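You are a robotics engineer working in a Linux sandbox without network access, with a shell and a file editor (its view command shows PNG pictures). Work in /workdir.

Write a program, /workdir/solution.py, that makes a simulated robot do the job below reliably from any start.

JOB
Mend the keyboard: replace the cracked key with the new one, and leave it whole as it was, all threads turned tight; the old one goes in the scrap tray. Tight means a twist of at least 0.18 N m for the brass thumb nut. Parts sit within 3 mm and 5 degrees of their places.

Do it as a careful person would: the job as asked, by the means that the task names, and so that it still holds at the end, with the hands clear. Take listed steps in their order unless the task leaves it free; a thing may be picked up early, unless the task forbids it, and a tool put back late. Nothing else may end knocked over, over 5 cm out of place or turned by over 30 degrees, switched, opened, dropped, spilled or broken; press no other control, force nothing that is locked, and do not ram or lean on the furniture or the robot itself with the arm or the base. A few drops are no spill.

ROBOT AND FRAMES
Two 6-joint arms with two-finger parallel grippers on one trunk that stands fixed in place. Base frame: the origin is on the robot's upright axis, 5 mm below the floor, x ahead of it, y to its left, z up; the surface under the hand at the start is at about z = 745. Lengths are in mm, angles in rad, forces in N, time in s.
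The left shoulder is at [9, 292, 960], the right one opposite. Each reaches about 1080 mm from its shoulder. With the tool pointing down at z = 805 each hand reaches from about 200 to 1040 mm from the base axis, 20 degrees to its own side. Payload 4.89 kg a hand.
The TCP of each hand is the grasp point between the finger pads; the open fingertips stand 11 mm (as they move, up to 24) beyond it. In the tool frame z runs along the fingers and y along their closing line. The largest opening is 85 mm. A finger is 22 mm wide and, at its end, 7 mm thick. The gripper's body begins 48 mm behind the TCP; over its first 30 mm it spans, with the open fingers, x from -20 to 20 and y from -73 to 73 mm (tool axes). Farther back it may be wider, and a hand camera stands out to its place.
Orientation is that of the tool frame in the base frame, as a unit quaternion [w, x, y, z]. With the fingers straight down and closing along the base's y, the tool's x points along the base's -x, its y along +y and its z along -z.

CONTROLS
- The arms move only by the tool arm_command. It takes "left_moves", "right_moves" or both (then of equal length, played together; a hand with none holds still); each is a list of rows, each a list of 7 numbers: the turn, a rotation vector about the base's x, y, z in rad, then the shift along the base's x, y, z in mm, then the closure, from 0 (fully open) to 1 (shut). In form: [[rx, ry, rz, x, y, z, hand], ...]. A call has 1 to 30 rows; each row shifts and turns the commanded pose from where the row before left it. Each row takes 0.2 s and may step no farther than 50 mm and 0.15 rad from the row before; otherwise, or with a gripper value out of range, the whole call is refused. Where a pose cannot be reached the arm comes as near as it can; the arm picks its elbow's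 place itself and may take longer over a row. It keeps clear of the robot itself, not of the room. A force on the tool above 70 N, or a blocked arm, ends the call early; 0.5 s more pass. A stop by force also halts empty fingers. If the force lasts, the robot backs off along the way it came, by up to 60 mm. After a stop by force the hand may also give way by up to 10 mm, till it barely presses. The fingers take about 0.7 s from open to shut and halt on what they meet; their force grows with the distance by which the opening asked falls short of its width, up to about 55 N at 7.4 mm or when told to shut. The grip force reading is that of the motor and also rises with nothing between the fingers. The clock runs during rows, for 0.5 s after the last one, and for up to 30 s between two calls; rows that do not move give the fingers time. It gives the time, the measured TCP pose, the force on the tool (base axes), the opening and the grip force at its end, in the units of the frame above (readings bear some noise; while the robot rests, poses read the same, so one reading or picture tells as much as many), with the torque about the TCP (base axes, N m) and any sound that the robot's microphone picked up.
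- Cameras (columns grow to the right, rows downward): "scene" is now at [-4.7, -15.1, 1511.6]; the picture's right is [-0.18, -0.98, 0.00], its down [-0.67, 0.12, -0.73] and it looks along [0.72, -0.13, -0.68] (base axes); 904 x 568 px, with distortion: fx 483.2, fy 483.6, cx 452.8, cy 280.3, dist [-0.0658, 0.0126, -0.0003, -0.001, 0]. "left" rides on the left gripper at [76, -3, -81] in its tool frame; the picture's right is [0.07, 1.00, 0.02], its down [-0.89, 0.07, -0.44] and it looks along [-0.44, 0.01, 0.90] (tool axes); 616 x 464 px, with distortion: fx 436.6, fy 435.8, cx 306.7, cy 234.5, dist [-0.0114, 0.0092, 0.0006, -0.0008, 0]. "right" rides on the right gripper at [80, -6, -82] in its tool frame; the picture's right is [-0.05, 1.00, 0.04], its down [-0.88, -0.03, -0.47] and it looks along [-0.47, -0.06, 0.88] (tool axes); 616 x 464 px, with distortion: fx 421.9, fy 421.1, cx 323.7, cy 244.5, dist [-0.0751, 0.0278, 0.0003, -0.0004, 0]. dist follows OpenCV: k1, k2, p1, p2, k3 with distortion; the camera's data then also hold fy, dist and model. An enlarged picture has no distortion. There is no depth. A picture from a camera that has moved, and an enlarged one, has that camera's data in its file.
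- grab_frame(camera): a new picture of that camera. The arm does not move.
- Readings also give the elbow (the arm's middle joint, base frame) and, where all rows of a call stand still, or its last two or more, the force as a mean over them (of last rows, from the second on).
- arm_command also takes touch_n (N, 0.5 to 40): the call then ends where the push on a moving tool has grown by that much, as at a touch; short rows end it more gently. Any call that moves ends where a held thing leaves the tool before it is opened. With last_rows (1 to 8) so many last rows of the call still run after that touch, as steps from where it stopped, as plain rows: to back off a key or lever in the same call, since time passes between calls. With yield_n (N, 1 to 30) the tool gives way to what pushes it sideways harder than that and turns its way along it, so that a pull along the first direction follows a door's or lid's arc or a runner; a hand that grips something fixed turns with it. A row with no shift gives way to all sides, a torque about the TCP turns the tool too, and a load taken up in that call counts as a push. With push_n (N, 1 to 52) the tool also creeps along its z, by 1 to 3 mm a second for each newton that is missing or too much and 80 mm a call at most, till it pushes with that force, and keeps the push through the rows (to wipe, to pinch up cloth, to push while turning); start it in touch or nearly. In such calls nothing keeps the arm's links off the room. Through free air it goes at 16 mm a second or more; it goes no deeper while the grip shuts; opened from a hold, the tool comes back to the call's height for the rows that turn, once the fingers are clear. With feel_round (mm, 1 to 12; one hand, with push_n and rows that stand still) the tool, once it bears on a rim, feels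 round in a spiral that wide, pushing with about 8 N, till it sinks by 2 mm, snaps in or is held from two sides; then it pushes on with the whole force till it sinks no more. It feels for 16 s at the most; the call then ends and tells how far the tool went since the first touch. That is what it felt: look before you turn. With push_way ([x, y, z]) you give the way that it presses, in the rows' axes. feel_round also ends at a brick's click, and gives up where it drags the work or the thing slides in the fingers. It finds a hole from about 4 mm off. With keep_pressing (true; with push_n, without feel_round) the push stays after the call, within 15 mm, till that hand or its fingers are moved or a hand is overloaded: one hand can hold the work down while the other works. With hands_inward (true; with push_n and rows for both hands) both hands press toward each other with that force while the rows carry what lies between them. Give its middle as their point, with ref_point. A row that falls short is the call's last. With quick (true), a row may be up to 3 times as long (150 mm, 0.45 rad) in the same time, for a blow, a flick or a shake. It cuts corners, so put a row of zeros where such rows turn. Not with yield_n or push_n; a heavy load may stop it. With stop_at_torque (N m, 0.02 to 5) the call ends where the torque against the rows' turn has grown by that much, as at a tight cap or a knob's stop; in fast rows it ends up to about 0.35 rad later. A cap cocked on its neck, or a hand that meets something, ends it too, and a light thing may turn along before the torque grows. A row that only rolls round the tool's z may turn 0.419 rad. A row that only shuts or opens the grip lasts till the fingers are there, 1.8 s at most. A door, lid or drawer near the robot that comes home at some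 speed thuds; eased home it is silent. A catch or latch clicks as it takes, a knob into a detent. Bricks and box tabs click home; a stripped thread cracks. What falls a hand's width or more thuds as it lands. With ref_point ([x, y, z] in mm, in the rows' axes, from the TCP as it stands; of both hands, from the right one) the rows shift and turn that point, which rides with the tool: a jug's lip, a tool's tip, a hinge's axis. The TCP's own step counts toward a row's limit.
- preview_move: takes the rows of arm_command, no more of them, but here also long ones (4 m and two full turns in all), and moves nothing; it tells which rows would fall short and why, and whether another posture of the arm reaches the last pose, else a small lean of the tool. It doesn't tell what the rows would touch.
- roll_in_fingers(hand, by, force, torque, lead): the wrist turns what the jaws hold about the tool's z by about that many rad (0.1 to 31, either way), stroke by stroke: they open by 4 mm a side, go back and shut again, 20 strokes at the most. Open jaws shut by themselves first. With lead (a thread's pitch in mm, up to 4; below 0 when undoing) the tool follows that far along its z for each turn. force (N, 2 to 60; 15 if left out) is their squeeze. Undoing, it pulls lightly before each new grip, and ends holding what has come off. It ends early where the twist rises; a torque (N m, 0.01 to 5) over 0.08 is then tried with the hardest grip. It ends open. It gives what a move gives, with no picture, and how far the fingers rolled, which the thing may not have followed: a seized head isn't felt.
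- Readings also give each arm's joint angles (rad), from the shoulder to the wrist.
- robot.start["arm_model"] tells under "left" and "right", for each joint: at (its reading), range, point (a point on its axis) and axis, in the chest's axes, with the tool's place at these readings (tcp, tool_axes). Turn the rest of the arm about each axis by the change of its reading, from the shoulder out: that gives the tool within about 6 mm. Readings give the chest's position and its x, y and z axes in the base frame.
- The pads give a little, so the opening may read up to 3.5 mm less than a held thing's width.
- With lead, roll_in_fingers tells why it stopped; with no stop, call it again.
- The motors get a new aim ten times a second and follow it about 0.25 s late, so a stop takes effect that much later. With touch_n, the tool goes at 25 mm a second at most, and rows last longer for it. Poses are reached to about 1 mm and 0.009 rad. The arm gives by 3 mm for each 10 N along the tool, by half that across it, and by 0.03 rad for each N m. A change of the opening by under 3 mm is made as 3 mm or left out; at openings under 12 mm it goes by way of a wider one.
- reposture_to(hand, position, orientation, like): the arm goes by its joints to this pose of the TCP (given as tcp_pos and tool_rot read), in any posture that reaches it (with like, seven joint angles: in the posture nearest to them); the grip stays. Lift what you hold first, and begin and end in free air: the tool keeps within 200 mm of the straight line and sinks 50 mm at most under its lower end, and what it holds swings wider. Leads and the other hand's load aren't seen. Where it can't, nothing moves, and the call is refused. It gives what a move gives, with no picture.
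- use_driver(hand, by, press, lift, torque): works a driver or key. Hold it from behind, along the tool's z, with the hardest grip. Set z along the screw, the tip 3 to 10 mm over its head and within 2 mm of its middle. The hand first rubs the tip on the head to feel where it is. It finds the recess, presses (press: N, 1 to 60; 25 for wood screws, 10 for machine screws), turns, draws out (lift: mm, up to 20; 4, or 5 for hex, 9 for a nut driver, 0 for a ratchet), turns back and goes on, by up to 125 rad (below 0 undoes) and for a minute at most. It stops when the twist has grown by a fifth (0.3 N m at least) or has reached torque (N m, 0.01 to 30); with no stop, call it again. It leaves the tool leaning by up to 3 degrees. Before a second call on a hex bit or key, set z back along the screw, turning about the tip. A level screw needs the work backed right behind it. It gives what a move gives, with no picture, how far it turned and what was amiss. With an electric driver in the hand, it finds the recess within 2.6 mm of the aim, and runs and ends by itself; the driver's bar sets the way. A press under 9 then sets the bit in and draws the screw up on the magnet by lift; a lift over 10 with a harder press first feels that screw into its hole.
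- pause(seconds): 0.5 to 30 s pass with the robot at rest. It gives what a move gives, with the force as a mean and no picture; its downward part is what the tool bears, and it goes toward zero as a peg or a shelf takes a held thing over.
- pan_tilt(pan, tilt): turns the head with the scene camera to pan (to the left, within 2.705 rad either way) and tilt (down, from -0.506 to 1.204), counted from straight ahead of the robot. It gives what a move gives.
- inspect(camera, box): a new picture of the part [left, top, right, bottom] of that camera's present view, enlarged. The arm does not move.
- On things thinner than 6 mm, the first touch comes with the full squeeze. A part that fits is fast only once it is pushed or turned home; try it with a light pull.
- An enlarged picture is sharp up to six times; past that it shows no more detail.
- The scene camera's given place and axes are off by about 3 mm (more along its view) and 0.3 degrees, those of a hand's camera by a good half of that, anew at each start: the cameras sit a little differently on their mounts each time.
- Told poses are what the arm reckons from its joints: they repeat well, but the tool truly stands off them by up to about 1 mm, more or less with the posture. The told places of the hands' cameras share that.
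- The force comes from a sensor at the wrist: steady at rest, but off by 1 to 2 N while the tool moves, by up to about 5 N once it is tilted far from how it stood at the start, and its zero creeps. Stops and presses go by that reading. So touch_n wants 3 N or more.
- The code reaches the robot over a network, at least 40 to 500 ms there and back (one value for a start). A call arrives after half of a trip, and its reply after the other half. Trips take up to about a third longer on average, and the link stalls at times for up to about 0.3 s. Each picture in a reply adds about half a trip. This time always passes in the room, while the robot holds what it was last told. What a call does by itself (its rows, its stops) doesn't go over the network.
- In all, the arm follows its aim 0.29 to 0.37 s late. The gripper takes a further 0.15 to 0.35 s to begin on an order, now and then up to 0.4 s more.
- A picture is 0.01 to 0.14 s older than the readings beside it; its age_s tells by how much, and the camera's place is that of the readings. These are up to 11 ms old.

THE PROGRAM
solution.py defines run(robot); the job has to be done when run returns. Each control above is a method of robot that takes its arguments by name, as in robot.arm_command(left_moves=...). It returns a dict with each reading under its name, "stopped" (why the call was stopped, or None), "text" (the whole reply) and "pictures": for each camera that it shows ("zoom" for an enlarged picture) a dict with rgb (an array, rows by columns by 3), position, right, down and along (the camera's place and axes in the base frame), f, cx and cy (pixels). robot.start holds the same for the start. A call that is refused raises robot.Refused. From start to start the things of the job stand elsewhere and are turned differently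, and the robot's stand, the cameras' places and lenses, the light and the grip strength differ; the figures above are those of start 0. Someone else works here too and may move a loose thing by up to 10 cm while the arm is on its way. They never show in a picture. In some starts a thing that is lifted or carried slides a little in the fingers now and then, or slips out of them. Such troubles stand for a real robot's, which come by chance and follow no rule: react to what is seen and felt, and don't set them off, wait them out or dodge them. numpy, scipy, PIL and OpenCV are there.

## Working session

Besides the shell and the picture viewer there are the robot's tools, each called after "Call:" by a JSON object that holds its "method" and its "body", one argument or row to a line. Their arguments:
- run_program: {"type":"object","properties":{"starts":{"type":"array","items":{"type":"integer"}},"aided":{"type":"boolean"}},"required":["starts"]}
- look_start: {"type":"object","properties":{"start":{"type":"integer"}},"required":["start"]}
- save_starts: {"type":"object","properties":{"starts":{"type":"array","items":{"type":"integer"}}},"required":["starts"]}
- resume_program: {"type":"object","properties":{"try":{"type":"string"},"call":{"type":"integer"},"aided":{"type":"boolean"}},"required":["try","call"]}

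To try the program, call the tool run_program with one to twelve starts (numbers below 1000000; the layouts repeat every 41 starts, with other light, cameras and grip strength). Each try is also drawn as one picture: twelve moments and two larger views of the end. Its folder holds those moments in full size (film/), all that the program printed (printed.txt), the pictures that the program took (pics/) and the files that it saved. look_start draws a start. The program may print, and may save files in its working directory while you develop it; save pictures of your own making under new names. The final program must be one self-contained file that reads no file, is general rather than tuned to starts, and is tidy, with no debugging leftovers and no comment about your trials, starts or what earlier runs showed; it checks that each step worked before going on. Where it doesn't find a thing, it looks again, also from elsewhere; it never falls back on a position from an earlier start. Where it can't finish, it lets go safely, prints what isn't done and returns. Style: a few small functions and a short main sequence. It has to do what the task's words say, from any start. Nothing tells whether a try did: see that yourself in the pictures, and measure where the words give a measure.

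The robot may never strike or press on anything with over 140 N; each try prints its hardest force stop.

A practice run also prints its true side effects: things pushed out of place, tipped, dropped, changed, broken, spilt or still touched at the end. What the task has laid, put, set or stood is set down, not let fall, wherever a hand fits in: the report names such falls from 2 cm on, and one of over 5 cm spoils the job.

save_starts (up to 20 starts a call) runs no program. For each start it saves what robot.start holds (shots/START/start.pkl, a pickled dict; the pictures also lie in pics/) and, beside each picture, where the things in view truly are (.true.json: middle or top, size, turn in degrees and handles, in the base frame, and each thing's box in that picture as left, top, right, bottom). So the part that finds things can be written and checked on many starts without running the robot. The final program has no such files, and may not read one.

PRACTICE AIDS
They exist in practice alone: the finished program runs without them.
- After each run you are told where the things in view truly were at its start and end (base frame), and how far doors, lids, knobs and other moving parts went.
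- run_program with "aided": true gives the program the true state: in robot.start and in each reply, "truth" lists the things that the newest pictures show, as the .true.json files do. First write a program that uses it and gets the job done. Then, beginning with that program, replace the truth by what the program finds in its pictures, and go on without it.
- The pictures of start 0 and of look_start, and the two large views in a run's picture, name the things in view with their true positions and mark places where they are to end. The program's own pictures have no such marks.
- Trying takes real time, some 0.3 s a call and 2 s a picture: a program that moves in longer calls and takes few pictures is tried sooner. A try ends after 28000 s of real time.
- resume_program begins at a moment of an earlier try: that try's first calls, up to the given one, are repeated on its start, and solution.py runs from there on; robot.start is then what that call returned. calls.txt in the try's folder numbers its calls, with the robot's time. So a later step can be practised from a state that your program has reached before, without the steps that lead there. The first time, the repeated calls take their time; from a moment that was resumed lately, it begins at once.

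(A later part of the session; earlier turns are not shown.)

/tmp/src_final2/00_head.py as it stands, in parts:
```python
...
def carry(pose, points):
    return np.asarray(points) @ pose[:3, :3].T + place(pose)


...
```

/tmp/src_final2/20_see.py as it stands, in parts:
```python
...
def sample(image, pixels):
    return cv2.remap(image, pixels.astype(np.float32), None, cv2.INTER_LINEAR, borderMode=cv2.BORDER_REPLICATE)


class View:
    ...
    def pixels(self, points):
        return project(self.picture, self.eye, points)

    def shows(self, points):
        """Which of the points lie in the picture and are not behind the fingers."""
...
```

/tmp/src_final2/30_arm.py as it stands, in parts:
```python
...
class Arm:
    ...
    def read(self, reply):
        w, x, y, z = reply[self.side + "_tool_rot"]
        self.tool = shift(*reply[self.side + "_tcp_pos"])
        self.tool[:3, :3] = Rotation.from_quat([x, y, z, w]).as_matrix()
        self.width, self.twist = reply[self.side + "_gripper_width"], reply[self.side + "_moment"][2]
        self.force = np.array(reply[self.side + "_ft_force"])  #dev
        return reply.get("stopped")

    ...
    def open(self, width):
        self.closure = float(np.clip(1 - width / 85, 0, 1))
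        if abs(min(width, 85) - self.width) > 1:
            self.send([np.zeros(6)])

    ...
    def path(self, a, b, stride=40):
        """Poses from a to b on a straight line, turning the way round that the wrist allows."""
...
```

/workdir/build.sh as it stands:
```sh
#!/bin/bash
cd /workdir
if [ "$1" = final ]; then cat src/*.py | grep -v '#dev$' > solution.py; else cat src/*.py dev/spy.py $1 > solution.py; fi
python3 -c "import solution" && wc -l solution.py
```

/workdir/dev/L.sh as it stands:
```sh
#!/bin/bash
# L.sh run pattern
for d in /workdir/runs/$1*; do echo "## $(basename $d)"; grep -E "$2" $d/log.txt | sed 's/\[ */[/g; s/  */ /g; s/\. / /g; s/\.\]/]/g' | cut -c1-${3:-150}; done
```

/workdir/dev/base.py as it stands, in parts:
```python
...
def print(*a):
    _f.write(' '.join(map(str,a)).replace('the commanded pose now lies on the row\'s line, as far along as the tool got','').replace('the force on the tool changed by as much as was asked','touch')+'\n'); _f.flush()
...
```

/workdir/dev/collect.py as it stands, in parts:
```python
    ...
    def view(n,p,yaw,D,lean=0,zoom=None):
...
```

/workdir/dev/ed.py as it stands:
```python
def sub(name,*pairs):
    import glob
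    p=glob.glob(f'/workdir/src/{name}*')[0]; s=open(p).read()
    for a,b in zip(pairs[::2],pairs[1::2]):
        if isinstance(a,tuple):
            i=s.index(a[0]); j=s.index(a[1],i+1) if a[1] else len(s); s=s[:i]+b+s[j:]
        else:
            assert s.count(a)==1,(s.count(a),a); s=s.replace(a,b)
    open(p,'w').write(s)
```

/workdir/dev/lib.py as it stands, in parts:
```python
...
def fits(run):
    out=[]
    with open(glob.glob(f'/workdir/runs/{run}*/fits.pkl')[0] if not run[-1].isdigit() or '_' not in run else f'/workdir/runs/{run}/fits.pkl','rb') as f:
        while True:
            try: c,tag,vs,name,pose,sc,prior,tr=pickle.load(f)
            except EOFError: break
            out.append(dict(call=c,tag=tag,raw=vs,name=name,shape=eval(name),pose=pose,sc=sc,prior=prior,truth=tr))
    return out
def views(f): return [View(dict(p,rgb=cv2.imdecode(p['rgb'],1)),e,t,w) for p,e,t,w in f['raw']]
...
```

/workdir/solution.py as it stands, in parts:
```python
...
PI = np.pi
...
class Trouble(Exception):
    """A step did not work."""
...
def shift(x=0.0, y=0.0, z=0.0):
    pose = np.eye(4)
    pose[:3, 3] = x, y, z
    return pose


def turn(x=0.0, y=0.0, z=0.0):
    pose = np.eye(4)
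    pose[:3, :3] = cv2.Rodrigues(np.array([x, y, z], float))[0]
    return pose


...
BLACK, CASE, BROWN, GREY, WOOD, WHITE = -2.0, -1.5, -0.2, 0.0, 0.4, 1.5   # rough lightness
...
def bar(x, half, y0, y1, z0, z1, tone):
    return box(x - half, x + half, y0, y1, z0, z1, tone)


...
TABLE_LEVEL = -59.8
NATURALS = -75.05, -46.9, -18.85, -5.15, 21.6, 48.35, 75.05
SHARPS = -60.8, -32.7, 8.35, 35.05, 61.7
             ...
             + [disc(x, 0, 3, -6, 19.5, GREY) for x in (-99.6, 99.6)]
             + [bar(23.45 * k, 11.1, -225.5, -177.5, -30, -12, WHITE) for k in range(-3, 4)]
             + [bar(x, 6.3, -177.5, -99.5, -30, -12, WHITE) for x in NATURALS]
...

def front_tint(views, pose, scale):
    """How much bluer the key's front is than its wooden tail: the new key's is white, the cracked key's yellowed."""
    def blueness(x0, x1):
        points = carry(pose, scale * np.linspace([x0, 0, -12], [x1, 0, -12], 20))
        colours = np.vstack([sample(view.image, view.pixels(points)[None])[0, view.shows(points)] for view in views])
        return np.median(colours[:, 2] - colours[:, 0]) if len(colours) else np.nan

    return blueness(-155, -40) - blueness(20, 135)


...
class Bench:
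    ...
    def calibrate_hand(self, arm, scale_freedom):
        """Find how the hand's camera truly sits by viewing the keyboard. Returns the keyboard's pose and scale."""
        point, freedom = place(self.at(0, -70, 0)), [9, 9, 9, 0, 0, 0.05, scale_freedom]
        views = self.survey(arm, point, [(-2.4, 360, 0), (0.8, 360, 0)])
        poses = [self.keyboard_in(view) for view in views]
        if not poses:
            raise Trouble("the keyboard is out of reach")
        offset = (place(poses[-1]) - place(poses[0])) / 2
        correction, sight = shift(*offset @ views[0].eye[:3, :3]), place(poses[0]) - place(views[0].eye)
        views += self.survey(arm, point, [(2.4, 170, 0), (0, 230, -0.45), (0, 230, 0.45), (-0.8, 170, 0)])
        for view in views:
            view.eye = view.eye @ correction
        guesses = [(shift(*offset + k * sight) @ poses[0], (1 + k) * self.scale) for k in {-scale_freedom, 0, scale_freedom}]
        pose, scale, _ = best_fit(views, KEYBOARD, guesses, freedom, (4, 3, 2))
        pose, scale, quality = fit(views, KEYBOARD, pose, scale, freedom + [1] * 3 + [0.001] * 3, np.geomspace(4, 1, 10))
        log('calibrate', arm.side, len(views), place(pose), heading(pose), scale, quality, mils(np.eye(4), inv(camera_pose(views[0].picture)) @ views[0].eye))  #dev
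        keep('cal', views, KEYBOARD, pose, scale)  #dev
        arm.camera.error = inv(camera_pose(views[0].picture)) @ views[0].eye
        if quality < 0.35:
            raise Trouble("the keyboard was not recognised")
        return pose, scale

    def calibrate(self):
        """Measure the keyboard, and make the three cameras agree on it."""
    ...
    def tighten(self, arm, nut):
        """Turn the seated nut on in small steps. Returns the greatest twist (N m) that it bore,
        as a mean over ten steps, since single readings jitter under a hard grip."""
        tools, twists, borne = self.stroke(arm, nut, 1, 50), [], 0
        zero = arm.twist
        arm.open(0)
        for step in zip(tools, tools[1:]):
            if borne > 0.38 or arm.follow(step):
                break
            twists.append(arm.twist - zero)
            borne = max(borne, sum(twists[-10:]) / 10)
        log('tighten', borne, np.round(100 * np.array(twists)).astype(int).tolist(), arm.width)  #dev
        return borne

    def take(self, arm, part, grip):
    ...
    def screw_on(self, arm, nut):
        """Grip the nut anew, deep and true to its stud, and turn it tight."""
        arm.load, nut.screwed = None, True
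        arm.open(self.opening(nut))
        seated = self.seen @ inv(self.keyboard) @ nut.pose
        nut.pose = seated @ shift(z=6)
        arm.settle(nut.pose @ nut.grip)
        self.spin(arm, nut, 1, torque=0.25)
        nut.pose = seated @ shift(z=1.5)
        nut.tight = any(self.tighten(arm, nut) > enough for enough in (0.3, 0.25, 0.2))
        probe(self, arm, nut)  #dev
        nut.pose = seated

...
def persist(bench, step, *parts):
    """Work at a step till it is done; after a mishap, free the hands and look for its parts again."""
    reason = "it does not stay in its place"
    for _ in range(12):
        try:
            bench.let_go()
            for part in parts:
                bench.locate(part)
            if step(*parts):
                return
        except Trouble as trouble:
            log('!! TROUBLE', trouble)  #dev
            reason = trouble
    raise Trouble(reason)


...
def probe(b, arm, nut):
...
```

```bash
cd /workdir; dev/L.sh 048 "tighten|probe|TROUBLE|SOUND" 330 | tr -d ','
```

```text
## 048_start514
 227 1112 tighten 0.385 [14 -15 14 12 10 -21 11 43 -8 62 47 69 76 63 43] 26.000
 245 1137 probe [26 30 11 6 17 40 38 49 51 20 28 26] nut turned -3.000 of -34
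 294 1388 tighten 0.401 [10 48 -9 -13 -26 41 21 44 14 -6 15 -8 -1 66 53 -4 40 74 26 63 13 71] 26.500
 314 1417 probe [19 26 27 24 20 28 27 30 27 19 11 18] nut turned -1.000 of -34
## 048_start515
 243 1035 tighten 0.390 [29 24 2 0 17 42 41 36 -3 -1 16 5 22 48 35 6 35 59 22 29 52 21 56 34 5 1 57 57 78] 23.200
 261 1063 probe [26 22 28 30 31 24 24 22 19 20 25 30] nut turned -3.000 of -34
 312 1292 tighten 0.403 [9 35 -15 -11 14 14 16 -5 34 46 35 -2 35 -4 -4 49 11 20 30 55 12 57 13 41 61 70 11 53] 23.200
 330 1319 probe [26 26 39 33 28 29 20 20 17 21 27 30] nut turned -3.000 of -34
## 048_start516
 218 1083 tighten 0.386 [2 -8 32 4 -3 43 34 44 8 50 46 42 7 1 50 60 61 61] 25.200
 237 1109 probe [14 16 8 9 6 15 22 29 22 19 17 17] nut turned -1.000 of -34
 290 1351 tighten 0.386 [30 10 20 24 25 19 34 13 30 13 4 5 32 37 13 8 39 6 24 -4 42 19 39 34 26 19 50 35 54 68] 25.200
 308 1377 probe [19 15 22 25 23 18 13 8 4 12 23 30] nut turned 0.000 of -34
## 048_start517
 235 1012 tighten 0.382 [17 4 9 1 9 31 21 8 20 35 31 8 12 21 15 24 4 6 10 9 3 7 18 15 20 39 46 33 47 48 39 48 47] 23.200
 253 1036 probe [9 15 21 24 18 13 13 10 11 7 7 17] nut turned 0.000 of -34
 298 1266 tighten 0.393 [-8 -4 -6 11 12 17 2 29 36 28 16 47 44 28 19 49 45 42 33 36 50] 23.200
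 316 1289 probe [12 12 7 8 -2 6 12 16 17 12 14 11] nut turned 0.000 of -34
## 048_start518
 246 1212 tighten 0.414 [21 22 37 41 35 34 19 17 24 14 12 16 8 5 13 -6 -2 3 13 21 20 42 38 35 41 38 59 59 61] 25.600
 264 1240 probe [20 16 15 13 8 7 6 4 1 12 21 17] nut turned -1.000 of -34
 274 1259 !! TROUBLE the fingers missed the thumb nut
 324 1534 tighten 0.381 [29 26 29 27 35 41 31 43 47 42 31 37 35 35 37 43] 26.000
 342 1560 probe [10 4 0 10 22 24 19 19 12 13 10 7] nut turned 0.000 of -34
## 048_start520
 269 1238 tighten 0.391 [44 -1 -20 22 24 39 -16 22 19 67 7 -11 61 -13 60 18 53 -8 53 -2 62 56 3 -8 -22 32 53 56 63 67 38 1 68 35] 26.400
 287 1265 probe [23 31 37 43 45 40 35 30 38 22 17 16] nut turned -2.000 of -34
 328 1504 tighten 0.386 [-13 -18 4 -10 41 47 34 19 24 38 69 2 9 71 73] 26.400
 347 1534 probe [30 17 17 6 22 41 37 38 33 42 35 33] nut turned -3.000 of -34
## 048_start521
 251 1144 tighten 0.323 [36 24 28 33 36 41 32 28 17 20 24 7 16 14 10 16 9 4 12 2 5 -1 -9 -6 12 10 17 22 27 30 26 32 43 36 31 29 23 37 33 33 24 17 17 16 23 14 17 11 13 9] 25.500
 270 1168 probe [0 9 16 17 12 8 8 5 3 2 -2 8] nut turned 0.000 of -34
 346 1463 tighten 0.308 [-1 -1 -6 -11 6 10 11 17 17 30 23 38 26 38 24 34 16 23 27 26 22 20 29 21 19 20 21 16 13 12 6 5 4 2 -6 3 2 12 17 15 23 28 28 26 34 44 32 31 34 28] 25.500
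 366 1490 probe [10 10 4 3 -2 1 17 18 15 16 14 2] nut turned 0.000 of -34
## 048_start68
 478 1365 tighten 0.388 [12 13 14 19 32 28 17 32 35 19 20 20 18 18 36 17 8 21 21 6 22 6 23 21 26 41 42 38 30 26 44 27 41 35 43 46 50 46] 23.900
 498 1391 probe [6 10 18 21 17 16 16 15 10 12 9 4] nut turned -1.000 of -34
 720 1853 tighten 0.401 [7 15 18 14 29 15 25 25 35 17 23 18 23 36 48 40 49 46 39 41 32 47] 23.900
 739 1878 probe [13 8 0 5 2 -1 16 21 16 15 13 11] nut turned -1.000 of -34
```

```bash
cd /workdir && cat > /tmp/q4.py <<'E'
exec(open('/workdir/dev/lib.py').read())
import os
from multiprocessing import Pool
def blue(views,points):
    colours = np.vstack([sample(view.image, view.pixels(points)[None])[0, view.shows(points)] for view in views])
    return np.median(colours[:, 2] - colours[:, 0]) if len(colours) else np.nan
def work(run):
    try: F=[f for f in fits(run) if f['tag']=='cal']
    except Exception: return []
    out=[]
    for f in F:
        V=views(f)
        b=np.array([blue(V,carry(f['pose'],f['sc']*np.linspace([23.45*k,-220,-12],[23.45*k,-190,-12],20))) for k in range(-3,4)])
        out.append((run,len(V),np.median(b)-b[1],np.delete(b,1).min()-b[1],np.median(b)-np.delete(b,1).min()))
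    return out
if __name__=='__main__':
    runs=[r for r in sorted(os.listdir('/workdir/runs')) if r[:3]>='015' and os.path.exists(f'/workdir/runs/{r}/fits.pkl')]
    with Pool(2) as p: A=sum(p.map(work,runs),[])
    for name,B in (('hand',[a for a in A if a[1]>1]),('scene',[a for a in A if a[1]==1])):
        M=np.array([a[2:] for a in B]); print(name,len(B),'min',M.min(0),'med',np.median(M,0),'max',M.max(0),[(a[0],round(a[3],2)) for a in sorted(B,key=lambda a:a[3])[:4]])
E
OMP_NUM_THREADS=1 python3 /tmp/q4.py
```

```text
hand 212 min [0.2  0.19 0.  ] med [0.37 0.36 0.01] max [0.51 0.51 0.07] [('029_start46', np.float32(0.19)), ('040_start27', np.float32(0.22)), ('039_start27', np.float32(0.22)), ('044_start27', np.float32(0.22))]
scene 106 min [ 0.01 -0.41  0.  ] med [0.35 0.33 0.01] max [0.47 0.46 0.41] [('015_start1', np.float32(-0.41)), ('045_start513', np.float32(0.13)), ('035_start62', np.float32(0.15)), ('035_start21', np.float32(0.17))]
```

```bash
cd /workdir && python3 - <<'E'
exec(open('dev/ed.py').read())
sub('20','''def front_tint(views, pose, scale):
    """How much bluer the key's front is than its wooden tail: the new key's is white, the cracked key's yellowed."""
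    def blueness(x0, x1):
        points = carry(pose, scale * np.linspace([x0, 0, -12], [x1, 0, -12], 20))
        colours = np.vstack([sample(view.image, view.pixels(points)[None])[0, view.shows(points)] for view in views])
        return np.median(colours[:, 2] - colours[:, 0]) if len(colours) else np.nan

    return blueness(-155, -40) - blueness(20, 135)
''','''def blueness(views, pose, scale, x0, x1):
    """How blue a stretch of the top of the key at this pose is."""
    points = carry(pose, scale * np.linspace([x0, 0, -12], [x1, 0, -12], 20))
    colours = np.vstack([sample(view.image, view.pixels(points)[None])[0, view.shows(points)] for view in views])
    return np.median(colours[:, 2] - colours[:, 0]) if len(colours) else np.nan


def front_tint(views, pose, scale):
    """How much bluer the key's front is than its wooden tail: the new key's is white, the cracked key's yellowed."""
    return blueness(views, pose, scale, -155, -40) - blueness(views, pose, scale, 20, 135)


def yellowed_key(views, keyboard, scale):
    """The note of the keyboard's white key whose head is the yellowest."""
    keys = [keyboard @ shift(scale * x) @ turn(z=PI / 2) for x in HEADS]
    return "CDEFGAB"[np.nanargmin([blueness(views, key, scale, -220, -190) for key in keys])]
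''')
sub('10','NATURALS = -75.05','HEADS = 23.45 * np.arange(-3, 4)\nNATURALS = -75.05',
'[bar(23.45 * k, 11.1, -225.5, -177.5, -30, -12, WHITE) for k in range(-3, 4)]','[bar(x, 11.1, -225.5, -177.5, -30, -12, WHITE) for x in HEADS]')
sub('40','''            raise Trouble("the keyboard was not recognised")
''','''            raise Trouble("the keyboard was not recognised")
        if yellowed_key(views, pose, scale) != "D":
            raise Trouble("the cracked key is not the D key")
''',
'''        return borne
''','''        print(f"The {nut.name} bore a twist of {borne:.2f} N m.")
        return borne
''',
'''        probe(self, arm, nut)  #dev
''','')
sub('50','''            reason = trouble
''','''            print(f"Mishap: {trouble}.")
            reason = trouble
''')
E
cat > /tmp/q5.py <<'E'
exec(open('/workdir/dev/lib.py').read())
import os, collections
runs=[r for r in sorted(os.listdir('/workdir/runs')) if r[:3]>='035' and os.path.exists(f'/workdir/runs/{r}/fits.pkl')]
print(collections.Counter(yellowed_key(views(f),f['pose'],f['sc']) for r in runs for f in fits(r) if f['tag']=='cal' and len(f['raw'])>1))
E
python3 /tmp/q5.py; ./build.sh final; grep -nE "#dev|\blog\(|keep\(|spy|probe\(|truth|open\('|pickle|spotted|mils" solution.py; python3 -m pyflakes solution.py 2>&1 | head; awk 'length>135' solution.py | wc -l; sed -n '/^# -* the job/,$p' solution.py; cp solution.py /tmp/solution_final3.py; md5sum solution.py
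```

```text
Counter({'D': 94})
1155 solution.py
238:        self.image = np.log(cv2.GaussianBlur(picture["rgb"].astype(np.float32), (0, 0), 0.8) + 30)
python3.13: No module named pyflakes
2
# ---------------------------------------------------------------- the job

def persist(bench, step, *parts):
    """Work at a step till it is done; after a mishap, free the hands and look for its parts again."""
    reason = "it does not stay in its place"
    for _ in range(12):
        try:
            bench.let_go()
            for part in parts:
                bench.locate(part)
            if step(*parts):
                return
        except Trouble as trouble:
            print(f"Mishap: {trouble}.")
            reason = trouble
    raise Trouble(reason)


def repair_steps(bench):
    """The steps of the repair in their order, each with its parts."""
    board = bench.add("name board", BOARD_FACES, seat=BOARD_SEAT, entry=22)
    nuts = [bench.add("thumb nut", NUT_FACES, seat=seat, entry=14) for seat in NUT_SEATS]
    rail = bench.add("stop rail", RAIL_FACES, seat=RAIL_SEAT, entry=26)
    old = bench.add("cracked key", OLD_KEY_FACES, seat=KEY_SEAT)
    new = bench.add("new key", NEW_KEY_FACES, seat=KEY_SEAT, entry=26, spare=True)
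    tray = bench.add("scrap tray", TRAY_FACES, spare=True)
    return [*((bench.take_off, part) for part in (board, *nuts, rail)),
            (bench.scrap, old, tray),
            *((bench.put_on, part) for part in (new, rail, *nuts, board))]


def run(robot):
    bench, steps = Bench(robot), []
    try:
        bench.find_keyboard()
        persist(bench, bench.calibrate)
        steps = repair_steps(bench)
        while steps:
            persist(bench, *steps[0])
            del steps[0]
        print("The keyboard is mended.")
    except (Trouble, robot.Refused) as trouble:
        left = [f"{step.__name__.replace('_', ' ')} the {part.name}" for step, part, *_ in steps]
        print(f"Stopped: {trouble}. Not done:", ", ".join(left) or "the whole repair")
    bench.withdraw()
03553bc15caeefbdfcbe8a3047dea0cf  solution.py
```

Call:
{"method": "run_program", "body": {
  "starts": [35,36,37,38,39,40,601,605,616,634]
}}

```text
start 35: the program ran to its end; ended at 1389 s after 292 calls; force stops 0; side effects: none; picture: runs/049_start35/film.png
truly, at the start (base frame, mm): c piano key middle [824.0, -250.0, 777.0], turned 89.0 degrees; c sharp piano key middle [797.0, -239.0, 778.0], turned 89.0 degrees; new key middle [787.0, -12.0, 755.0], turned 96.0 degrees; d sharp piano key middle [798.0, -210.0, 778.0], turned 89.0 degrees; e piano key middle [825.0, -201.0, 777.0], turned 89.0 degrees; f piano key middle [825.0, -177.0, 777.0], turned 89.0 degrees; f sharp piano key middle [799.0, -168.0, 778.0], turned 89.0 degrees; g piano key middle [826.0, -153.0, 777.0], turned 89.0 degrees; g sharp piano key middle [799.0, -140.0, 778.0], turned 89.0 degrees; a piano key middle [826.0, -129.0, 777.0], turned 89.0 degrees; a sharp piano key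 middle [800.0, -113.0, 778.0], turned 89.0 degrees; b piano key middle [827.0, -105.0, 777.0], turned 89.0 degrees; key stop rail middle [747.0, -175.0, 793.0], turned 89.0 degrees; name board middle [844.0, -178.0, 810.0], turned 89.0 degrees; brass thumb nut middle [745.0, -278.0, 806.0], turned 89.0 degrees; brass thumb nut middle [749.0, -73.0, 806.0], turned 89.0 degrees
truly, at the end (base frame, mm): c piano key middle [824.0, -250.0, 777.0], turned 89.0 degrees; c sharp piano key middle [797.0, -239.0, 778.0], turned 89.0 degrees; new key middle [824.0, -226.0, 777.0], turned 89.0 degrees; d sharp piano key middle [798.0, -210.0, 778.0], turned 89.0 degrees; e piano key middle [825.0, -201.0, 777.0], turned 89.0 degrees; f piano key middle [825.0, -177.0, 777.0], turned 89.0 degrees; f sharp piano key middle [799.0, -168.0, 778.0], turned 89.0 degrees; g piano key middle [826.0, -153.0, 777.0], turned 89.0 degrees; g sharp piano key middle [799.0, -140.0, 778.0], turned 89.0 degrees; a piano key middle [826.0, -129.0, 777.0], turned 89.0 degrees; a sharp piano key middle [800.0, -113.0, 778.0], turned 89.0 degrees; b piano key middle [827.0, -105.0, 777.0], turned 89.0 degrees; key stop rail middle [748.0, -175.0, 793.0], turned 89.0 degrees; name board middle [844.0, -178.0, 810.0], turned 89.0 degrees; brass thumb nut middle [745.0, -278.0, 806.0], turned -32.0 degrees; brass thumb nut middle [749.0, -73.0, 806.0], turned -40.0 degrees
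The thumb nut bore a twist of 0.39 N m.
The thumb nut bore a twist of 0.39 N m.
The keyboard is mended.

start 36: the program ran to its end; ended at 1561 s after 360 calls; force stops 0; side effects: none; picture: runs/049_start36/film.png
truly, at the start (base frame, mm): c piano key middle [827.0, -250.0, 781.0], turned 90.0 degrees; c sharp piano key middle [800.0, -240.0, 781.0], turned 90.0 degrees; new key middle [827.0, 37.0, 762.0], turned -104.0 degrees; d sharp piano key middle [800.0, -210.0, 781.0], turned 90.0 degrees; e piano key middle [827.0, -201.0, 781.0], turned 90.0 degrees; f piano key middle [827.0, -176.0, 781.0], turned 90.0 degrees; f sharp piano key middle [800.0, -167.0, 781.0], turned 90.0 degrees; g piano key middle [828.0, -151.0, 781.0], turned 90.0 degrees; g sharp piano key middle [800.0, -138.0, 781.0], turned 90.0 degrees; a piano key middle [828.0, -126.0, 781.0], turned 90.0 degrees; a sharp piano key middle [800.0, -110.0, 781.0], turned 90.0 degrees; b piano key middle [828.0, -101.0, 781.0], turned 90.0 degrees; key stop rail middle [747.0, -175.0, 797.0], turned 90.0 degrees; name board middle [847.0, -176.0, 814.0], turned 90.0 degrees; brass thumb nut middle [747.0, -281.0, 811.0], turned 90.0 degrees; brass thumb nut middle [748.0, -69.0, 811.0], turned 90.0 degrees
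truly, at the end (base frame, mm): c piano key middle [827.0, -250.0, 781.0], turned 90.0 degrees; c sharp piano key middle [800.0, -240.0, 781.0], turned 90.0 degrees; new key middle [827.0, -226.0, 781.0], turned 90.0 degrees; d sharp piano key middle [800.0, -210.0, 781.0], turned 90.0 degrees; e piano key middle [827.0, -201.0, 781.0], turned 90.0 degrees; f piano key middle [827.0, -176.0, 781.0], turned 90.0 degrees; f sharp piano key middle [800.0, -167.0, 781.0], turned 90.0 degrees; g piano key middle [828.0, -151.0, 781.0], turned 90.0 degrees; g sharp piano key middle [800.0, -138.0, 781.0], turned 90.0 degrees; a piano key middle [828.0, -126.0, 781.0], turned 90.0 degrees; a sharp piano key middle [800.0, -110.0, 781.0], turned 90.0 degrees; b piano key middle [828.0, -101.0, 781.0], turned 90.0 degrees; key stop rail middle [748.0, -175.0, 797.0], turned 90.0 degrees; name board middle [847.0, -175.0, 814.0], turned 90.0 degrees; brass thumb nut middle [747.0, -281.0, 811.0], turned 105.0 degrees; brass thumb nut middle [748.0, -69.0, 811.0], turned 5.0 degrees
The thumb nut bore a twist of 0.36 N m.
The thumb nut bore a twist of 0.33 N m.
The keyboard is mended.

start 37: the program ran to its end; ended at 1554 s after 312 calls; force stops 0; side effects: none; picture: runs/049_start37/film.png
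truly, at the start (base frame, mm): c piano key middle [938.0, -251.0, 790.0], turned 88.0 degrees; c sharp piano key middle [913.0, -241.0, 790.0], turned 88.0 degrees; new key middle [984.0, -9.0, 767.0], turned 75.0 degrees; d sharp piano key middle [913.0, -212.0, 790.0], turned 88.0 degrees; e piano key middle [940.0, -204.0, 790.0], turned 88.0 degrees; f piano key middle [941.0, -180.0, 790.0], turned 88.0 degrees; f sharp piano key middle [915.0, -170.0, 790.0], turned 88.0 degrees; g piano key middle [941.0, -156.0, 790.0], turned 88.0 degrees; g sharp piano key middle [916.0, -143.0, 790.0], turned 88.0 degrees; a piano key middle [942.0, -132.0, 790.0], turned 88.0 degrees; a sharp piano key middle [917.0, -116.0, 790.0], turned 88.0 degrees; b piano key middle [943.0, -109.0, 790.0], turned 88.0 degrees; key stop rail middle [864.0, -177.0, 805.0], turned 88.0 degrees; name board middle [959.0, -180.0, 821.0], turned 88.0 degrees; brass thumb nut middle [861.0, -278.0, 818.0], turned 88.0 degrees; brass thumb nut middle [868.0, -76.0, 818.0], turned 88.0 degrees
truly, at the end (base frame, mm): c piano key middle [938.0, -251.0, 790.0], turned 88.0 degrees; c sharp piano key middle [913.0, -241.0, 790.0], turned 88.0 degrees; new key middle [939.0, -227.0, 790.0], turned 88.0 degrees; d sharp piano key middle [913.0, -212.0, 790.0], turned 88.0 degrees; e piano key middle [940.0, -203.0, 790.0], turned 88.0 degrees; f piano key middle [941.0, -180.0, 790.0], turned 88.0 degrees; f sharp piano key middle [915.0, -170.0, 790.0], turned 88.0 degrees; g piano key middle [941.0, -156.0, 790.0], turned 88.0 degrees; g sharp piano key middle [916.0, -143.0, 790.0], turned 88.0 degrees; a piano key middle [942.0, -132.0, 790.0], turned 88.0 degrees; a sharp piano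 key middle [917.0, -116.0, 790.0], turned 88.0 degrees; b piano key middle [943.0, -109.0, 790.0], turned 88.0 degrees; key stop rail middle [865.0, -177.0, 805.0], turned 88.0 degrees; name board middle [960.0, -180.0, 821.0], turned 88.0 degrees; brass thumb nut middle [861.0, -278.0, 818.0], turned 61.0 degrees; brass thumb nut middle [868.0, -76.0, 818.0], turned -7.0 degrees
The thumb nut bore a twist of 0.41 N m.
The thumb nut bore a twist of 0.43 N m.
The keyboard is mended.

start 38: the program ran to its end; ended at 1470 s after 340 calls; force stops 0; side effects: none; picture: runs/049_start38/film.png
truly, at the start (base frame, mm): c piano key middle [900.0, -226.0, 784.0], turned 103.0 degrees; c sharp piano key middle [875.0, -223.0, 785.0], turned 103.0 degrees; new key middle [882.0, 79.0, 768.0], turned 103.0 degrees; d sharp piano key middle [869.0, -198.0, 785.0], turned 103.0 degrees; e piano key middle [890.0, -184.0, 784.0], turned 103.0 degrees; f piano key middle [885.0, -163.0, 784.0], turned 103.0 degrees; f sharp piano key middle [860.0, -161.0, 785.0], turned 103.0 degrees; g piano key middle [880.0, -141.0, 784.0], turned 103.0 degrees; g sharp piano key middle [855.0, -136.0, 785.0], turned 103.0 degrees; a piano key middle [875.0, -120.0, 784.0], turned 103.0 degrees; a sharp piano key middle [849.0, -112.0, 785.0], turned 103.0 degrees; b piano key middle [870.0, -99.0, 784.0], turned 103.0 degrees; key stop rail middle [817.0, -179.0, 798.0], turned 103.0 degrees; name board middle [902.0, -159.0, 813.0], turned 103.0 degrees; brass thumb nut middle [839.0, -269.0, 810.0], turned 103.0 degrees; brass thumb nut middle [796.0, -89.0, 810.0], turned 103.0 degrees
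truly, at the end (base frame, mm): c piano key middle [900.0, -226.0, 784.0], turned 103.0 degrees; c sharp piano key middle [875.0, -223.0, 785.0], turned 103.0 degrees; new key middle [896.0, -205.0, 784.0], turned 103.0 degrees; d sharp piano key middle [869.0, -198.0, 785.0], turned 103.0 degrees; e piano key middle [890.0, -184.0, 784.0], turned 103.0 degrees; f piano key middle [885.0, -163.0, 784.0], turned 103.0 degrees; f sharp piano key middle [860.0, -161.0, 785.0], turned 103.0 degrees; g piano key middle [880.0, -141.0, 784.0], turned 103.0 degrees; g sharp piano key middle [855.0, -136.0, 785.0], turned 103.0 degrees; a piano key middle [875.0, -120.0, 784.0], turned 103.0 degrees; a sharp piano key middle [849.0, -112.0, 785.0], turned 103.0 degrees; b piano key middle [870.0, -99.0, 784.0], turned 103.0 degrees; key stop rail middle [818.0, -178.0, 798.0], turned 103.0 degrees; name board middle [902.0, -159.0, 813.0], turned 103.0 degrees; brass thumb nut middle [839.0, -269.0, 810.0], turned -17.0 degrees; brass thumb nut middle [796.0, -89.0, 810.0], turned -30.0 degrees
The thumb nut bore a twist of 0.39 N m.
The thumb nut bore a twist of 0.39 N m.
The keyboard is mended.

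start 39: the program ran to its end; ended at 946 s after 209 calls; force stops 0; side effects: none; picture: runs/049_start39/film.png
truly, at the start (base frame, mm): c piano key middle [867.0, -318.0, 780.0], turned 82.0 degrees; c sharp piano key middle [842.0, -305.0, 780.0], turned 82.0 degrees; new key middle [918.0, -88.0, 743.0], turned -11.0 degrees; d sharp piano key middle [846.0, -276.0, 780.0], turned 82.0 degrees; e piano key middle [874.0, -270.0, 780.0], turned 82.0 degrees; f piano key middle [877.0, -247.0, 780.0], turned 82.0 degrees; f sharp piano key middle [852.0, -234.0, 780.0], turned 82.0 degrees; g piano key middle [881.0, -223.0, 780.0], turned 82.0 degrees; g sharp piano key middle [857.0, -207.0, 780.0], turned 82.0 degrees; a piano key middle [884.0, -199.0, 780.0], turned 82.0 degrees; a sharp piano key middle [861.0, -180.0, 780.0], turned 82.0 degrees; b piano key middle [888.0, -175.0, 780.0], turned 82.0 degrees; key stop rail middle [800.0, -235.0, 795.0], turned 82.0 degrees; name board middle [896.0, -249.0, 812.0], turned 82.0 degrees; brass thumb nut middle [785.0, -337.0, 808.0], turned 82.0 degrees; brass thumb nut middle [815.0, -133.0, 808.0], turned 82.0 degrees
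truly, at the end (base frame, mm): c piano key middle [867.0, -318.0, 780.0], turned 82.0 degrees; c sharp piano key middle [842.0, -305.0, 780.0], turned 82.0 degrees; new key middle [726.0, -302.0, 804.0], turned -18.0 degrees; d sharp piano key middle [846.0, -276.0, 780.0], turned 82.0 degrees; e piano key middle [874.0, -270.0, 780.0], turned 82.0 degrees; f piano key middle [877.0, -247.0, 780.0], turned 82.0 degrees; f sharp piano key middle [852.0, -234.0, 780.0], turned 82.0 degrees; g piano key middle [881.0, -223.0, 780.0], turned 82.0 degrees; g sharp piano key middle [857.0, -207.0, 780.0], turned 82.0 degrees; a piano key middle [884.0, -199.0, 780.0], turned 82.0 degrees; a sharp piano key middle [861.0, -180.0, 780.0], turned 82.0 degrees; b piano key middle [888.0, -175.0, 780.0], turned 82.0 degrees; key stop rail middle [785.0, -600.0, 740.0], turned 81.0 degrees; name board middle [729.0, -587.0, 757.0], turned 82.0 degrees; brass thumb nut middle [781.0, -419.0, 741.0], turned -109.0 degrees; brass thumb nut middle [839.0, -428.0, 741.0], turned 81.0 degrees
Mishap: the left arm's way was blocked.
Mishap: the left arm's way was blocked.
Mishap: the left arm's way was blocked.
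Mishap: the left arm's way was blocked.
Mishap: the left arm's way was blocked.
Mishap: the left arm's way was blocked.
Mishap: the left arm's way was blocked.
Mishap: the left arm's way was blocked.
Mishap: the left arm's way was blocked.
Mishap: the left arm's way was blocked.
Mishap: the left arm's way was blocked.
Stopped: the left arm's way was blocked. Not done: put on the new key, put on the stop rail, put on the thumb nut, put on the thumb nut, put on the name board

start 40: the program ran to its end; ended at 2003 s after 504 calls; force stops 0; side effects: none; picture: runs/049_start40/film.png
truly, at the start (base frame, mm): c piano key middle [811.0, -36.0, 788.0], turned 100.0 degrees; c sharp piano key middle [782.0, -31.0, 789.0], turned 100.0 degrees; new key middle [759.0, 238.0, 763.0], turned 82.0 degrees; d sharp piano key middle [777.0, -1.0, 789.0], turned 100.0 degrees; e piano key middle [802.0, 14.0, 788.0], turned 100.0 degrees; f piano key middle [798.0, 39.0, 788.0], turned 100.0 degrees; f sharp piano key middle [769.0, 42.0, 789.0], turned 100.0 degrees; g piano key middle [793.0, 63.0, 788.0], turned 100.0 degrees; g sharp piano key middle [763.0, 71.0, 789.0], turned 100.0 degrees; a piano key middle [788.0, 88.0, 788.0], turned 100.0 degrees; a sharp piano key middle [758.0, 99.0, 789.0], turned 100.0 degrees; b piano key middle [784.0, 113.0, 788.0], turned 100.0 degrees; key stop rail middle [717.0, 24.0, 804.0], turned 100.0 degrees; name board middle [817.0, 42.0, 822.0], turned 100.0 degrees; brass thumb nut middle [737.0, -82.0, 818.0], turned 100.0 degrees; brass thumb nut middle [698.0, 130.0, 818.0], turned 100.0 degrees
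truly, at the end (base frame, mm): c piano key middle [811.0, -36.0, 788.0], turned 100.0 degrees; c sharp piano key middle [782.0, -31.0, 789.0], turned 100.0 degrees; new key middle [807.0, -11.0, 788.0], turned 101.0 degrees; d sharp piano key middle [777.0, -1.0, 789.0], turned 100.0 degrees; e piano key middle [802.0, 14.0, 788.0], turned 100.0 degrees; f piano key middle [798.0, 39.0, 788.0], turned 100.0 degrees; f sharp piano key middle [769.0, 42.0, 789.0], turned 100.0 degrees; g piano key middle [793.0, 63.0, 788.0], turned 100.0 degrees; g sharp piano key middle [763.0, 71.0, 789.0], turned 100.0 degrees; a piano key middle [788.0, 88.0, 788.0], turned 100.0 degrees; a sharp piano key middle [758.0, 99.0, 789.0], turned 100.0 degrees; b piano key middle [784.0, 113.0, 788.0], turned 100.0 degrees; key stop rail middle [718.0, 24.0, 804.0], turned 100.0 degrees; name board middle [817.0, 42.0, 822.0], turned 100.0 degrees; brass thumb nut middle [737.0, -82.0, 818.0], turned 94.0 degrees; brass thumb nut middle [698.0, 130.0, 818.0], turned -89.0 degrees
Mishap: the scrap tray is not where it was.
Mishap: the scrap tray is not where it was.
Mishap: the scrap tray is not where it was.
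The thumb nut bore a twist of 0.40 N m.
The thumb nut bore a twist of 0.44 N m.
The keyboard is mended.

start 601: the program ran to its end; ended at 1896 s after 759 calls; force stops 0; side effects: none; picture: runs/049_start601/film.png
truly, at the start (base frame, mm): c piano key middle [834.0, 152.0, 776.0], turned -90.0 degrees; c sharp piano key middle [859.0, 143.0, 776.0], turned -90.0 degrees; new key middle [807.0, -93.0, 757.0], turned -102.0 degrees; d sharp piano key middle [859.0, 115.0, 776.0], turned -90.0 degrees; e piano key middle [834.0, 106.0, 776.0], turned -90.0 degrees; f piano key middle [833.0, 84.0, 776.0], turned -90.0 degrees; f sharp piano key middle [858.0, 75.0, 776.0], turned -90.0 degrees; g piano key middle [833.0, 61.0, 776.0], turned -90.0 degrees; g sharp piano key middle [858.0, 49.0, 776.0], turned -90.0 degrees; a piano key middle [833.0, 38.0, 776.0], turned -90.0 degrees; a sharp piano key middle [858.0, 23.0, 776.0], turned -90.0 degrees; b piano key middle [833.0, 15.0, 776.0], turned -90.0 degrees; key stop rail middle [907.0, 83.0, 790.0], turned -90.0 degrees; name board middle [816.0, 84.0, 806.0], turned -90.0 degrees; brass thumb nut middle [908.0, 180.0, 803.0], turned -90.0 degrees; brass thumb nut middle [906.0, -14.0, 803.0], turned -90.0 degrees
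truly, at the end (base frame, mm): c piano key middle [834.0, 152.0, 776.0], turned -90.0 degrees; c sharp piano key middle [859.0, 143.0, 776.0], turned -90.0 degrees; new key middle [834.0, 129.0, 776.0], turned -90.0 degrees; d sharp piano key middle [859.0, 115.0, 776.0], turned -90.0 degrees; e piano key middle [834.0, 106.0, 776.0], turned -90.0 degrees; f piano key middle [833.0, 84.0, 776.0], turned -90.0 degrees; f sharp piano key middle [858.0, 75.0, 776.0], turned -90.0 degrees; g piano key middle [833.0, 61.0, 776.0], turned -90.0 degrees; g sharp piano key middle [858.0, 49.0, 776.0], turned -90.0 degrees; a piano key middle [833.0, 38.0, 776.0], turned -90.0 degrees; a sharp piano key middle [858.0, 23.0, 776.0], turned -90.0 degrees; b piano key middle [833.0, 15.0, 776.0], turned -90.0 degrees; key stop rail middle [907.0, 82.0, 790.0], turned -91.0 degrees; name board middle [815.0, 84.0, 806.0], turned -90.0 degrees; brass thumb nut middle [908.0, 180.0, 803.0], turned -103.0 degrees; brass thumb nut middle [906.0, -14.0, 803.0], turned 96.0 degrees
The thumb nut bore a twist of 0.39 N m.
The thumb nut bore a twist of 0.39 N m.
The keyboard is mended.

start 605: the program ran to its end; ended at 1635 s after 460 calls; force stops 0; side effects: none; picture: runs/049_start605/film.png
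truly, at the start (base frame, mm): c piano key middle [910.0, -73.0, 795.0], turned 96.0 degrees; c sharp piano key middle [882.0, -65.0, 795.0], turned 96.0 degrees; new key middle [828.0, 150.0, 765.0], turned -83.0 degrees; d sharp piano key middle [879.0, -36.0, 795.0], turned 96.0 degrees; e piano key middle [905.0, -23.0, 795.0], turned 96.0 degrees; f piano key middle [903.0, 1.0, 795.0], turned 96.0 degrees; f sharp piano key middle [875.0, 7.0, 795.0], turned 96.0 degrees; g piano key middle [900.0, 26.0, 795.0], turned 96.0 degrees; g sharp piano key middle [872.0, 36.0, 795.0], turned 96.0 degrees; a piano key middle [898.0, 50.0, 795.0], turned 96.0 degrees; a sharp piano key middle [869.0, 64.0, 795.0], turned 96.0 degrees; b piano key middle [895.0, 75.0, 795.0], turned 96.0 degrees; key stop rail middle [823.0, -6.0, 811.0], turned 96.0 degrees; name board middle [922.0, 3.0, 828.0], turned 96.0 degrees; brass thumb nut middle [834.0, -111.0, 824.0], turned 96.0 degrees; brass thumb nut middle [813.0, 98.0, 824.0], turned 96.0 degrees
truly, at the end (base frame, mm): c piano key middle [910.0, -73.0, 795.0], turned 96.0 degrees; c sharp piano key middle [882.0, -65.0, 795.0], turned 96.0 degrees; new key middle [827.0, 158.0, 763.0], turned -85.0 degrees; d sharp piano key middle [880.0, -37.0, 795.0], turned 96.0 degrees; e piano key middle [905.0, -24.0, 795.0], turned 96.0 degrees; f piano key middle [903.0, 2.0, 795.0], turned 96.0 degrees; f sharp piano key middle [874.0, 8.0, 795.0], turned 95.0 degrees; g piano key middle [900.0, 26.0, 795.0], turned 95.0 degrees; g sharp piano key middle [872.0, 36.0, 795.0], turned 95.0 degrees; a piano key middle [898.0, 50.0, 795.0], turned 96.0 degrees; a sharp piano key middle [869.0, 64.0, 795.0], turned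 96.0 degrees; b piano key middle [895.0, 75.0, 795.0], turned 96.0 degrees; key stop rail middle [904.0, -424.0, 754.0], turned 96.0 degrees; name board middle [839.0, -372.0, 771.0], turned 95.0 degrees; brass thumb nut middle [822.0, -197.0, 755.0], turned 96.0 degrees; brass thumb nut middle [881.0, -223.0, 755.0], turned -84.0 degrees
Mishap: the scrap tray is not where it was.
Mishap: the cracked key slipped out of the fingers.
Mishap: the cracked key is not where it was.
Mishap: the cracked key is not where it was.
Mishap: the fingers missed the cracked key.
Mishap: something is in the way of the cracked key.
Mishap: the left arm's way was blocked.
Stopped: the left arm's way was blocked. Not done: scrap the cracked key, put on the new key, put on the stop rail, put on the thumb nut, put on the thumb nut, put on the name board

start 616: the program ran to its end; ended at 1431 s after 380 calls; force stops 0; side effects: none; picture: runs/049_start616/film.png
truly, at the start (base frame, mm): c piano key middle [857.0, -274.0, 790.0], turned 102.0 degrees; c sharp piano key middle [831.0, -270.0, 790.0], turned 102.0 degrees; new key middle [891.0, -24.0, 771.0], turned -89.0 degrees; d sharp piano key middle [825.0, -243.0, 790.0], turned 102.0 degrees; e piano key middle [848.0, -229.0, 790.0], turned 102.0 degrees; f piano key middle [843.0, -207.0, 790.0], turned 102.0 degrees; f sharp piano key middle [817.0, -204.0, 790.0], turned 102.0 degrees; g piano key middle [838.0, -185.0, 790.0], turned 102.0 degrees; g sharp piano key middle [811.0, -179.0, 790.0], turned 102.0 degrees; a piano key middle [834.0, -162.0, 790.0], turned 102.0 degrees; a sharp piano key middle [806.0, -153.0, 790.0], turned 102.0 degrees; b piano key middle [829.0, -140.0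, 790.0], turned 102.0 degrees; key stop rail middle [771.0, -222.0, 804.0], turned 102.0 degrees; name board middle [860.0, -203.0, 820.0], turned 102.0 degrees; brass thumb nut middle [791.0, -317.0, 817.0], turned 102.0 degrees; brass thumb nut middle [751.0, -127.0, 817.0], turned 102.0 degrees
truly, at the end (base frame, mm): c piano key middle [857.0, -274.0, 790.0], turned 102.0 degrees; c sharp piano key middle [831.0, -270.0, 790.0], turned 102.0 degrees; new key middle [853.0, -251.0, 790.0], turned 102.0 degrees; d sharp piano key middle [825.0, -243.0, 790.0], turned 102.0 degrees; e piano key middle [848.0, -229.0, 790.0], turned 102.0 degrees; f piano key middle [843.0, -207.0, 790.0], turned 102.0 degrees; f sharp piano key middle [817.0, -204.0, 790.0], turned 102.0 degrees; g piano key middle [838.0, -185.0, 790.0], turned 102.0 degrees; g sharp piano key middle [811.0, -179.0, 790.0], turned 102.0 degrees; a piano key middle [834.0, -162.0, 790.0], turned 102.0 degrees; a sharp piano key middle [806.0, -153.0, 790.0], turned 102.0 degrees; b piano key middle [829.0, -140.0, 790.0], turned 102.0 degrees; key stop rail middle [771.0, -221.0, 804.0], turned 102.0 degrees; name board middle [860.0, -202.0, 820.0], turned 102.0 degrees; brass thumb nut middle [791.0, -317.0, 817.0], turned 14.0 degrees; brass thumb nut middle [751.0, -127.0, 817.0], turned -6.0 degrees
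The thumb nut bore a twist of 0.30 N m.
The thumb nut bore a twist of 0.35 N m.
The keyboard is mended.

start 634: the program ran to its end; ended at 1654 s after 383 calls; force stops 0; side effects: none; picture: runs/049_start634/film.png
truly, at the start (base frame, mm): c piano key middle [874.0, -188.0, 785.0], turned 92.0 degrees; c sharp piano key middle [847.0, -180.0, 786.0], turned 92.0 degrees; new key middle [738.0, 70.0, 767.0], turned 89.0 degrees; d sharp piano key middle [846.0, -151.0, 786.0], turned 92.0 degrees; e piano key middle [872.0, -141.0, 785.0], turned 92.0 degrees; f piano key middle [871.0, -117.0, 785.0], turned 92.0 degrees; f sharp piano key middle [845.0, -110.0, 786.0], turned 92.0 degrees; g piano key middle [870.0, -94.0, 785.0], turned 92.0 degrees; g sharp piano key middle [844.0, -83.0, 786.0], turned 92.0 degrees; a piano key middle [869.0, -70.0, 785.0], turned 92.0 degrees; a sharp piano key middle [843.0, -56.0, 786.0], turned 92.0 degrees; b piano key middle [869.0, -47.0, 785.0], turned 92.0 degrees; key stop rail middle [795.0, -120.0, 800.0], turned 92.0 degrees; name board middle [889.0, -117.0, 817.0], turned 92.0 degrees; brass thumb nut middle [798.0, -221.0, 813.0], turned 92.0 degrees; brass thumb nut middle [791.0, -19.0, 813.0], turned 92.0 degrees
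truly, at the end (base frame, mm): c piano key middle [874.0, -188.0, 785.0], turned 92.0 degrees; c sharp piano key middle [847.0, -180.0, 786.0], turned 92.0 degrees; new key middle [872.0, -164.0, 785.0], turned 92.0 degrees; d sharp piano key middle [846.0, -151.0, 786.0], turned 92.0 degrees; e piano key middle [872.0, -141.0, 785.0], turned 92.0 degrees; f piano key middle [871.0, -117.0, 785.0], turned 92.0 degrees; f sharp piano key middle [845.0, -110.0, 786.0], turned 92.0 degrees; g piano key middle [870.0, -94.0, 785.0], turned 92.0 degrees; g sharp piano key middle [844.0, -83.0, 786.0], turned 92.0 degrees; a piano key middle [869.0, -70.0, 785.0], turned 92.0 degrees; a sharp piano key middle [843.0, -56.0, 786.0], turned 92.0 degrees; b piano key middle [869.0, -47.0, 785.0], turned 92.0 degrees; key stop rail middle [795.0, -119.0, 800.0], turned 92.0 degrees; name board middle [890.0, -116.0, 817.0], turned 92.0 degrees; brass thumb nut middle [798.0, -221.0, 813.0], turned -72.0 degrees; brass thumb nut middle [791.0, -19.0, 813.0], turned 99.0 degrees
Mishap: the fingers met something over the stop rail.
The thumb nut bore a twist of 0.36 N m.
The thumb nut bore a twist of 0.33 N m.
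The keyboard is mended.
```

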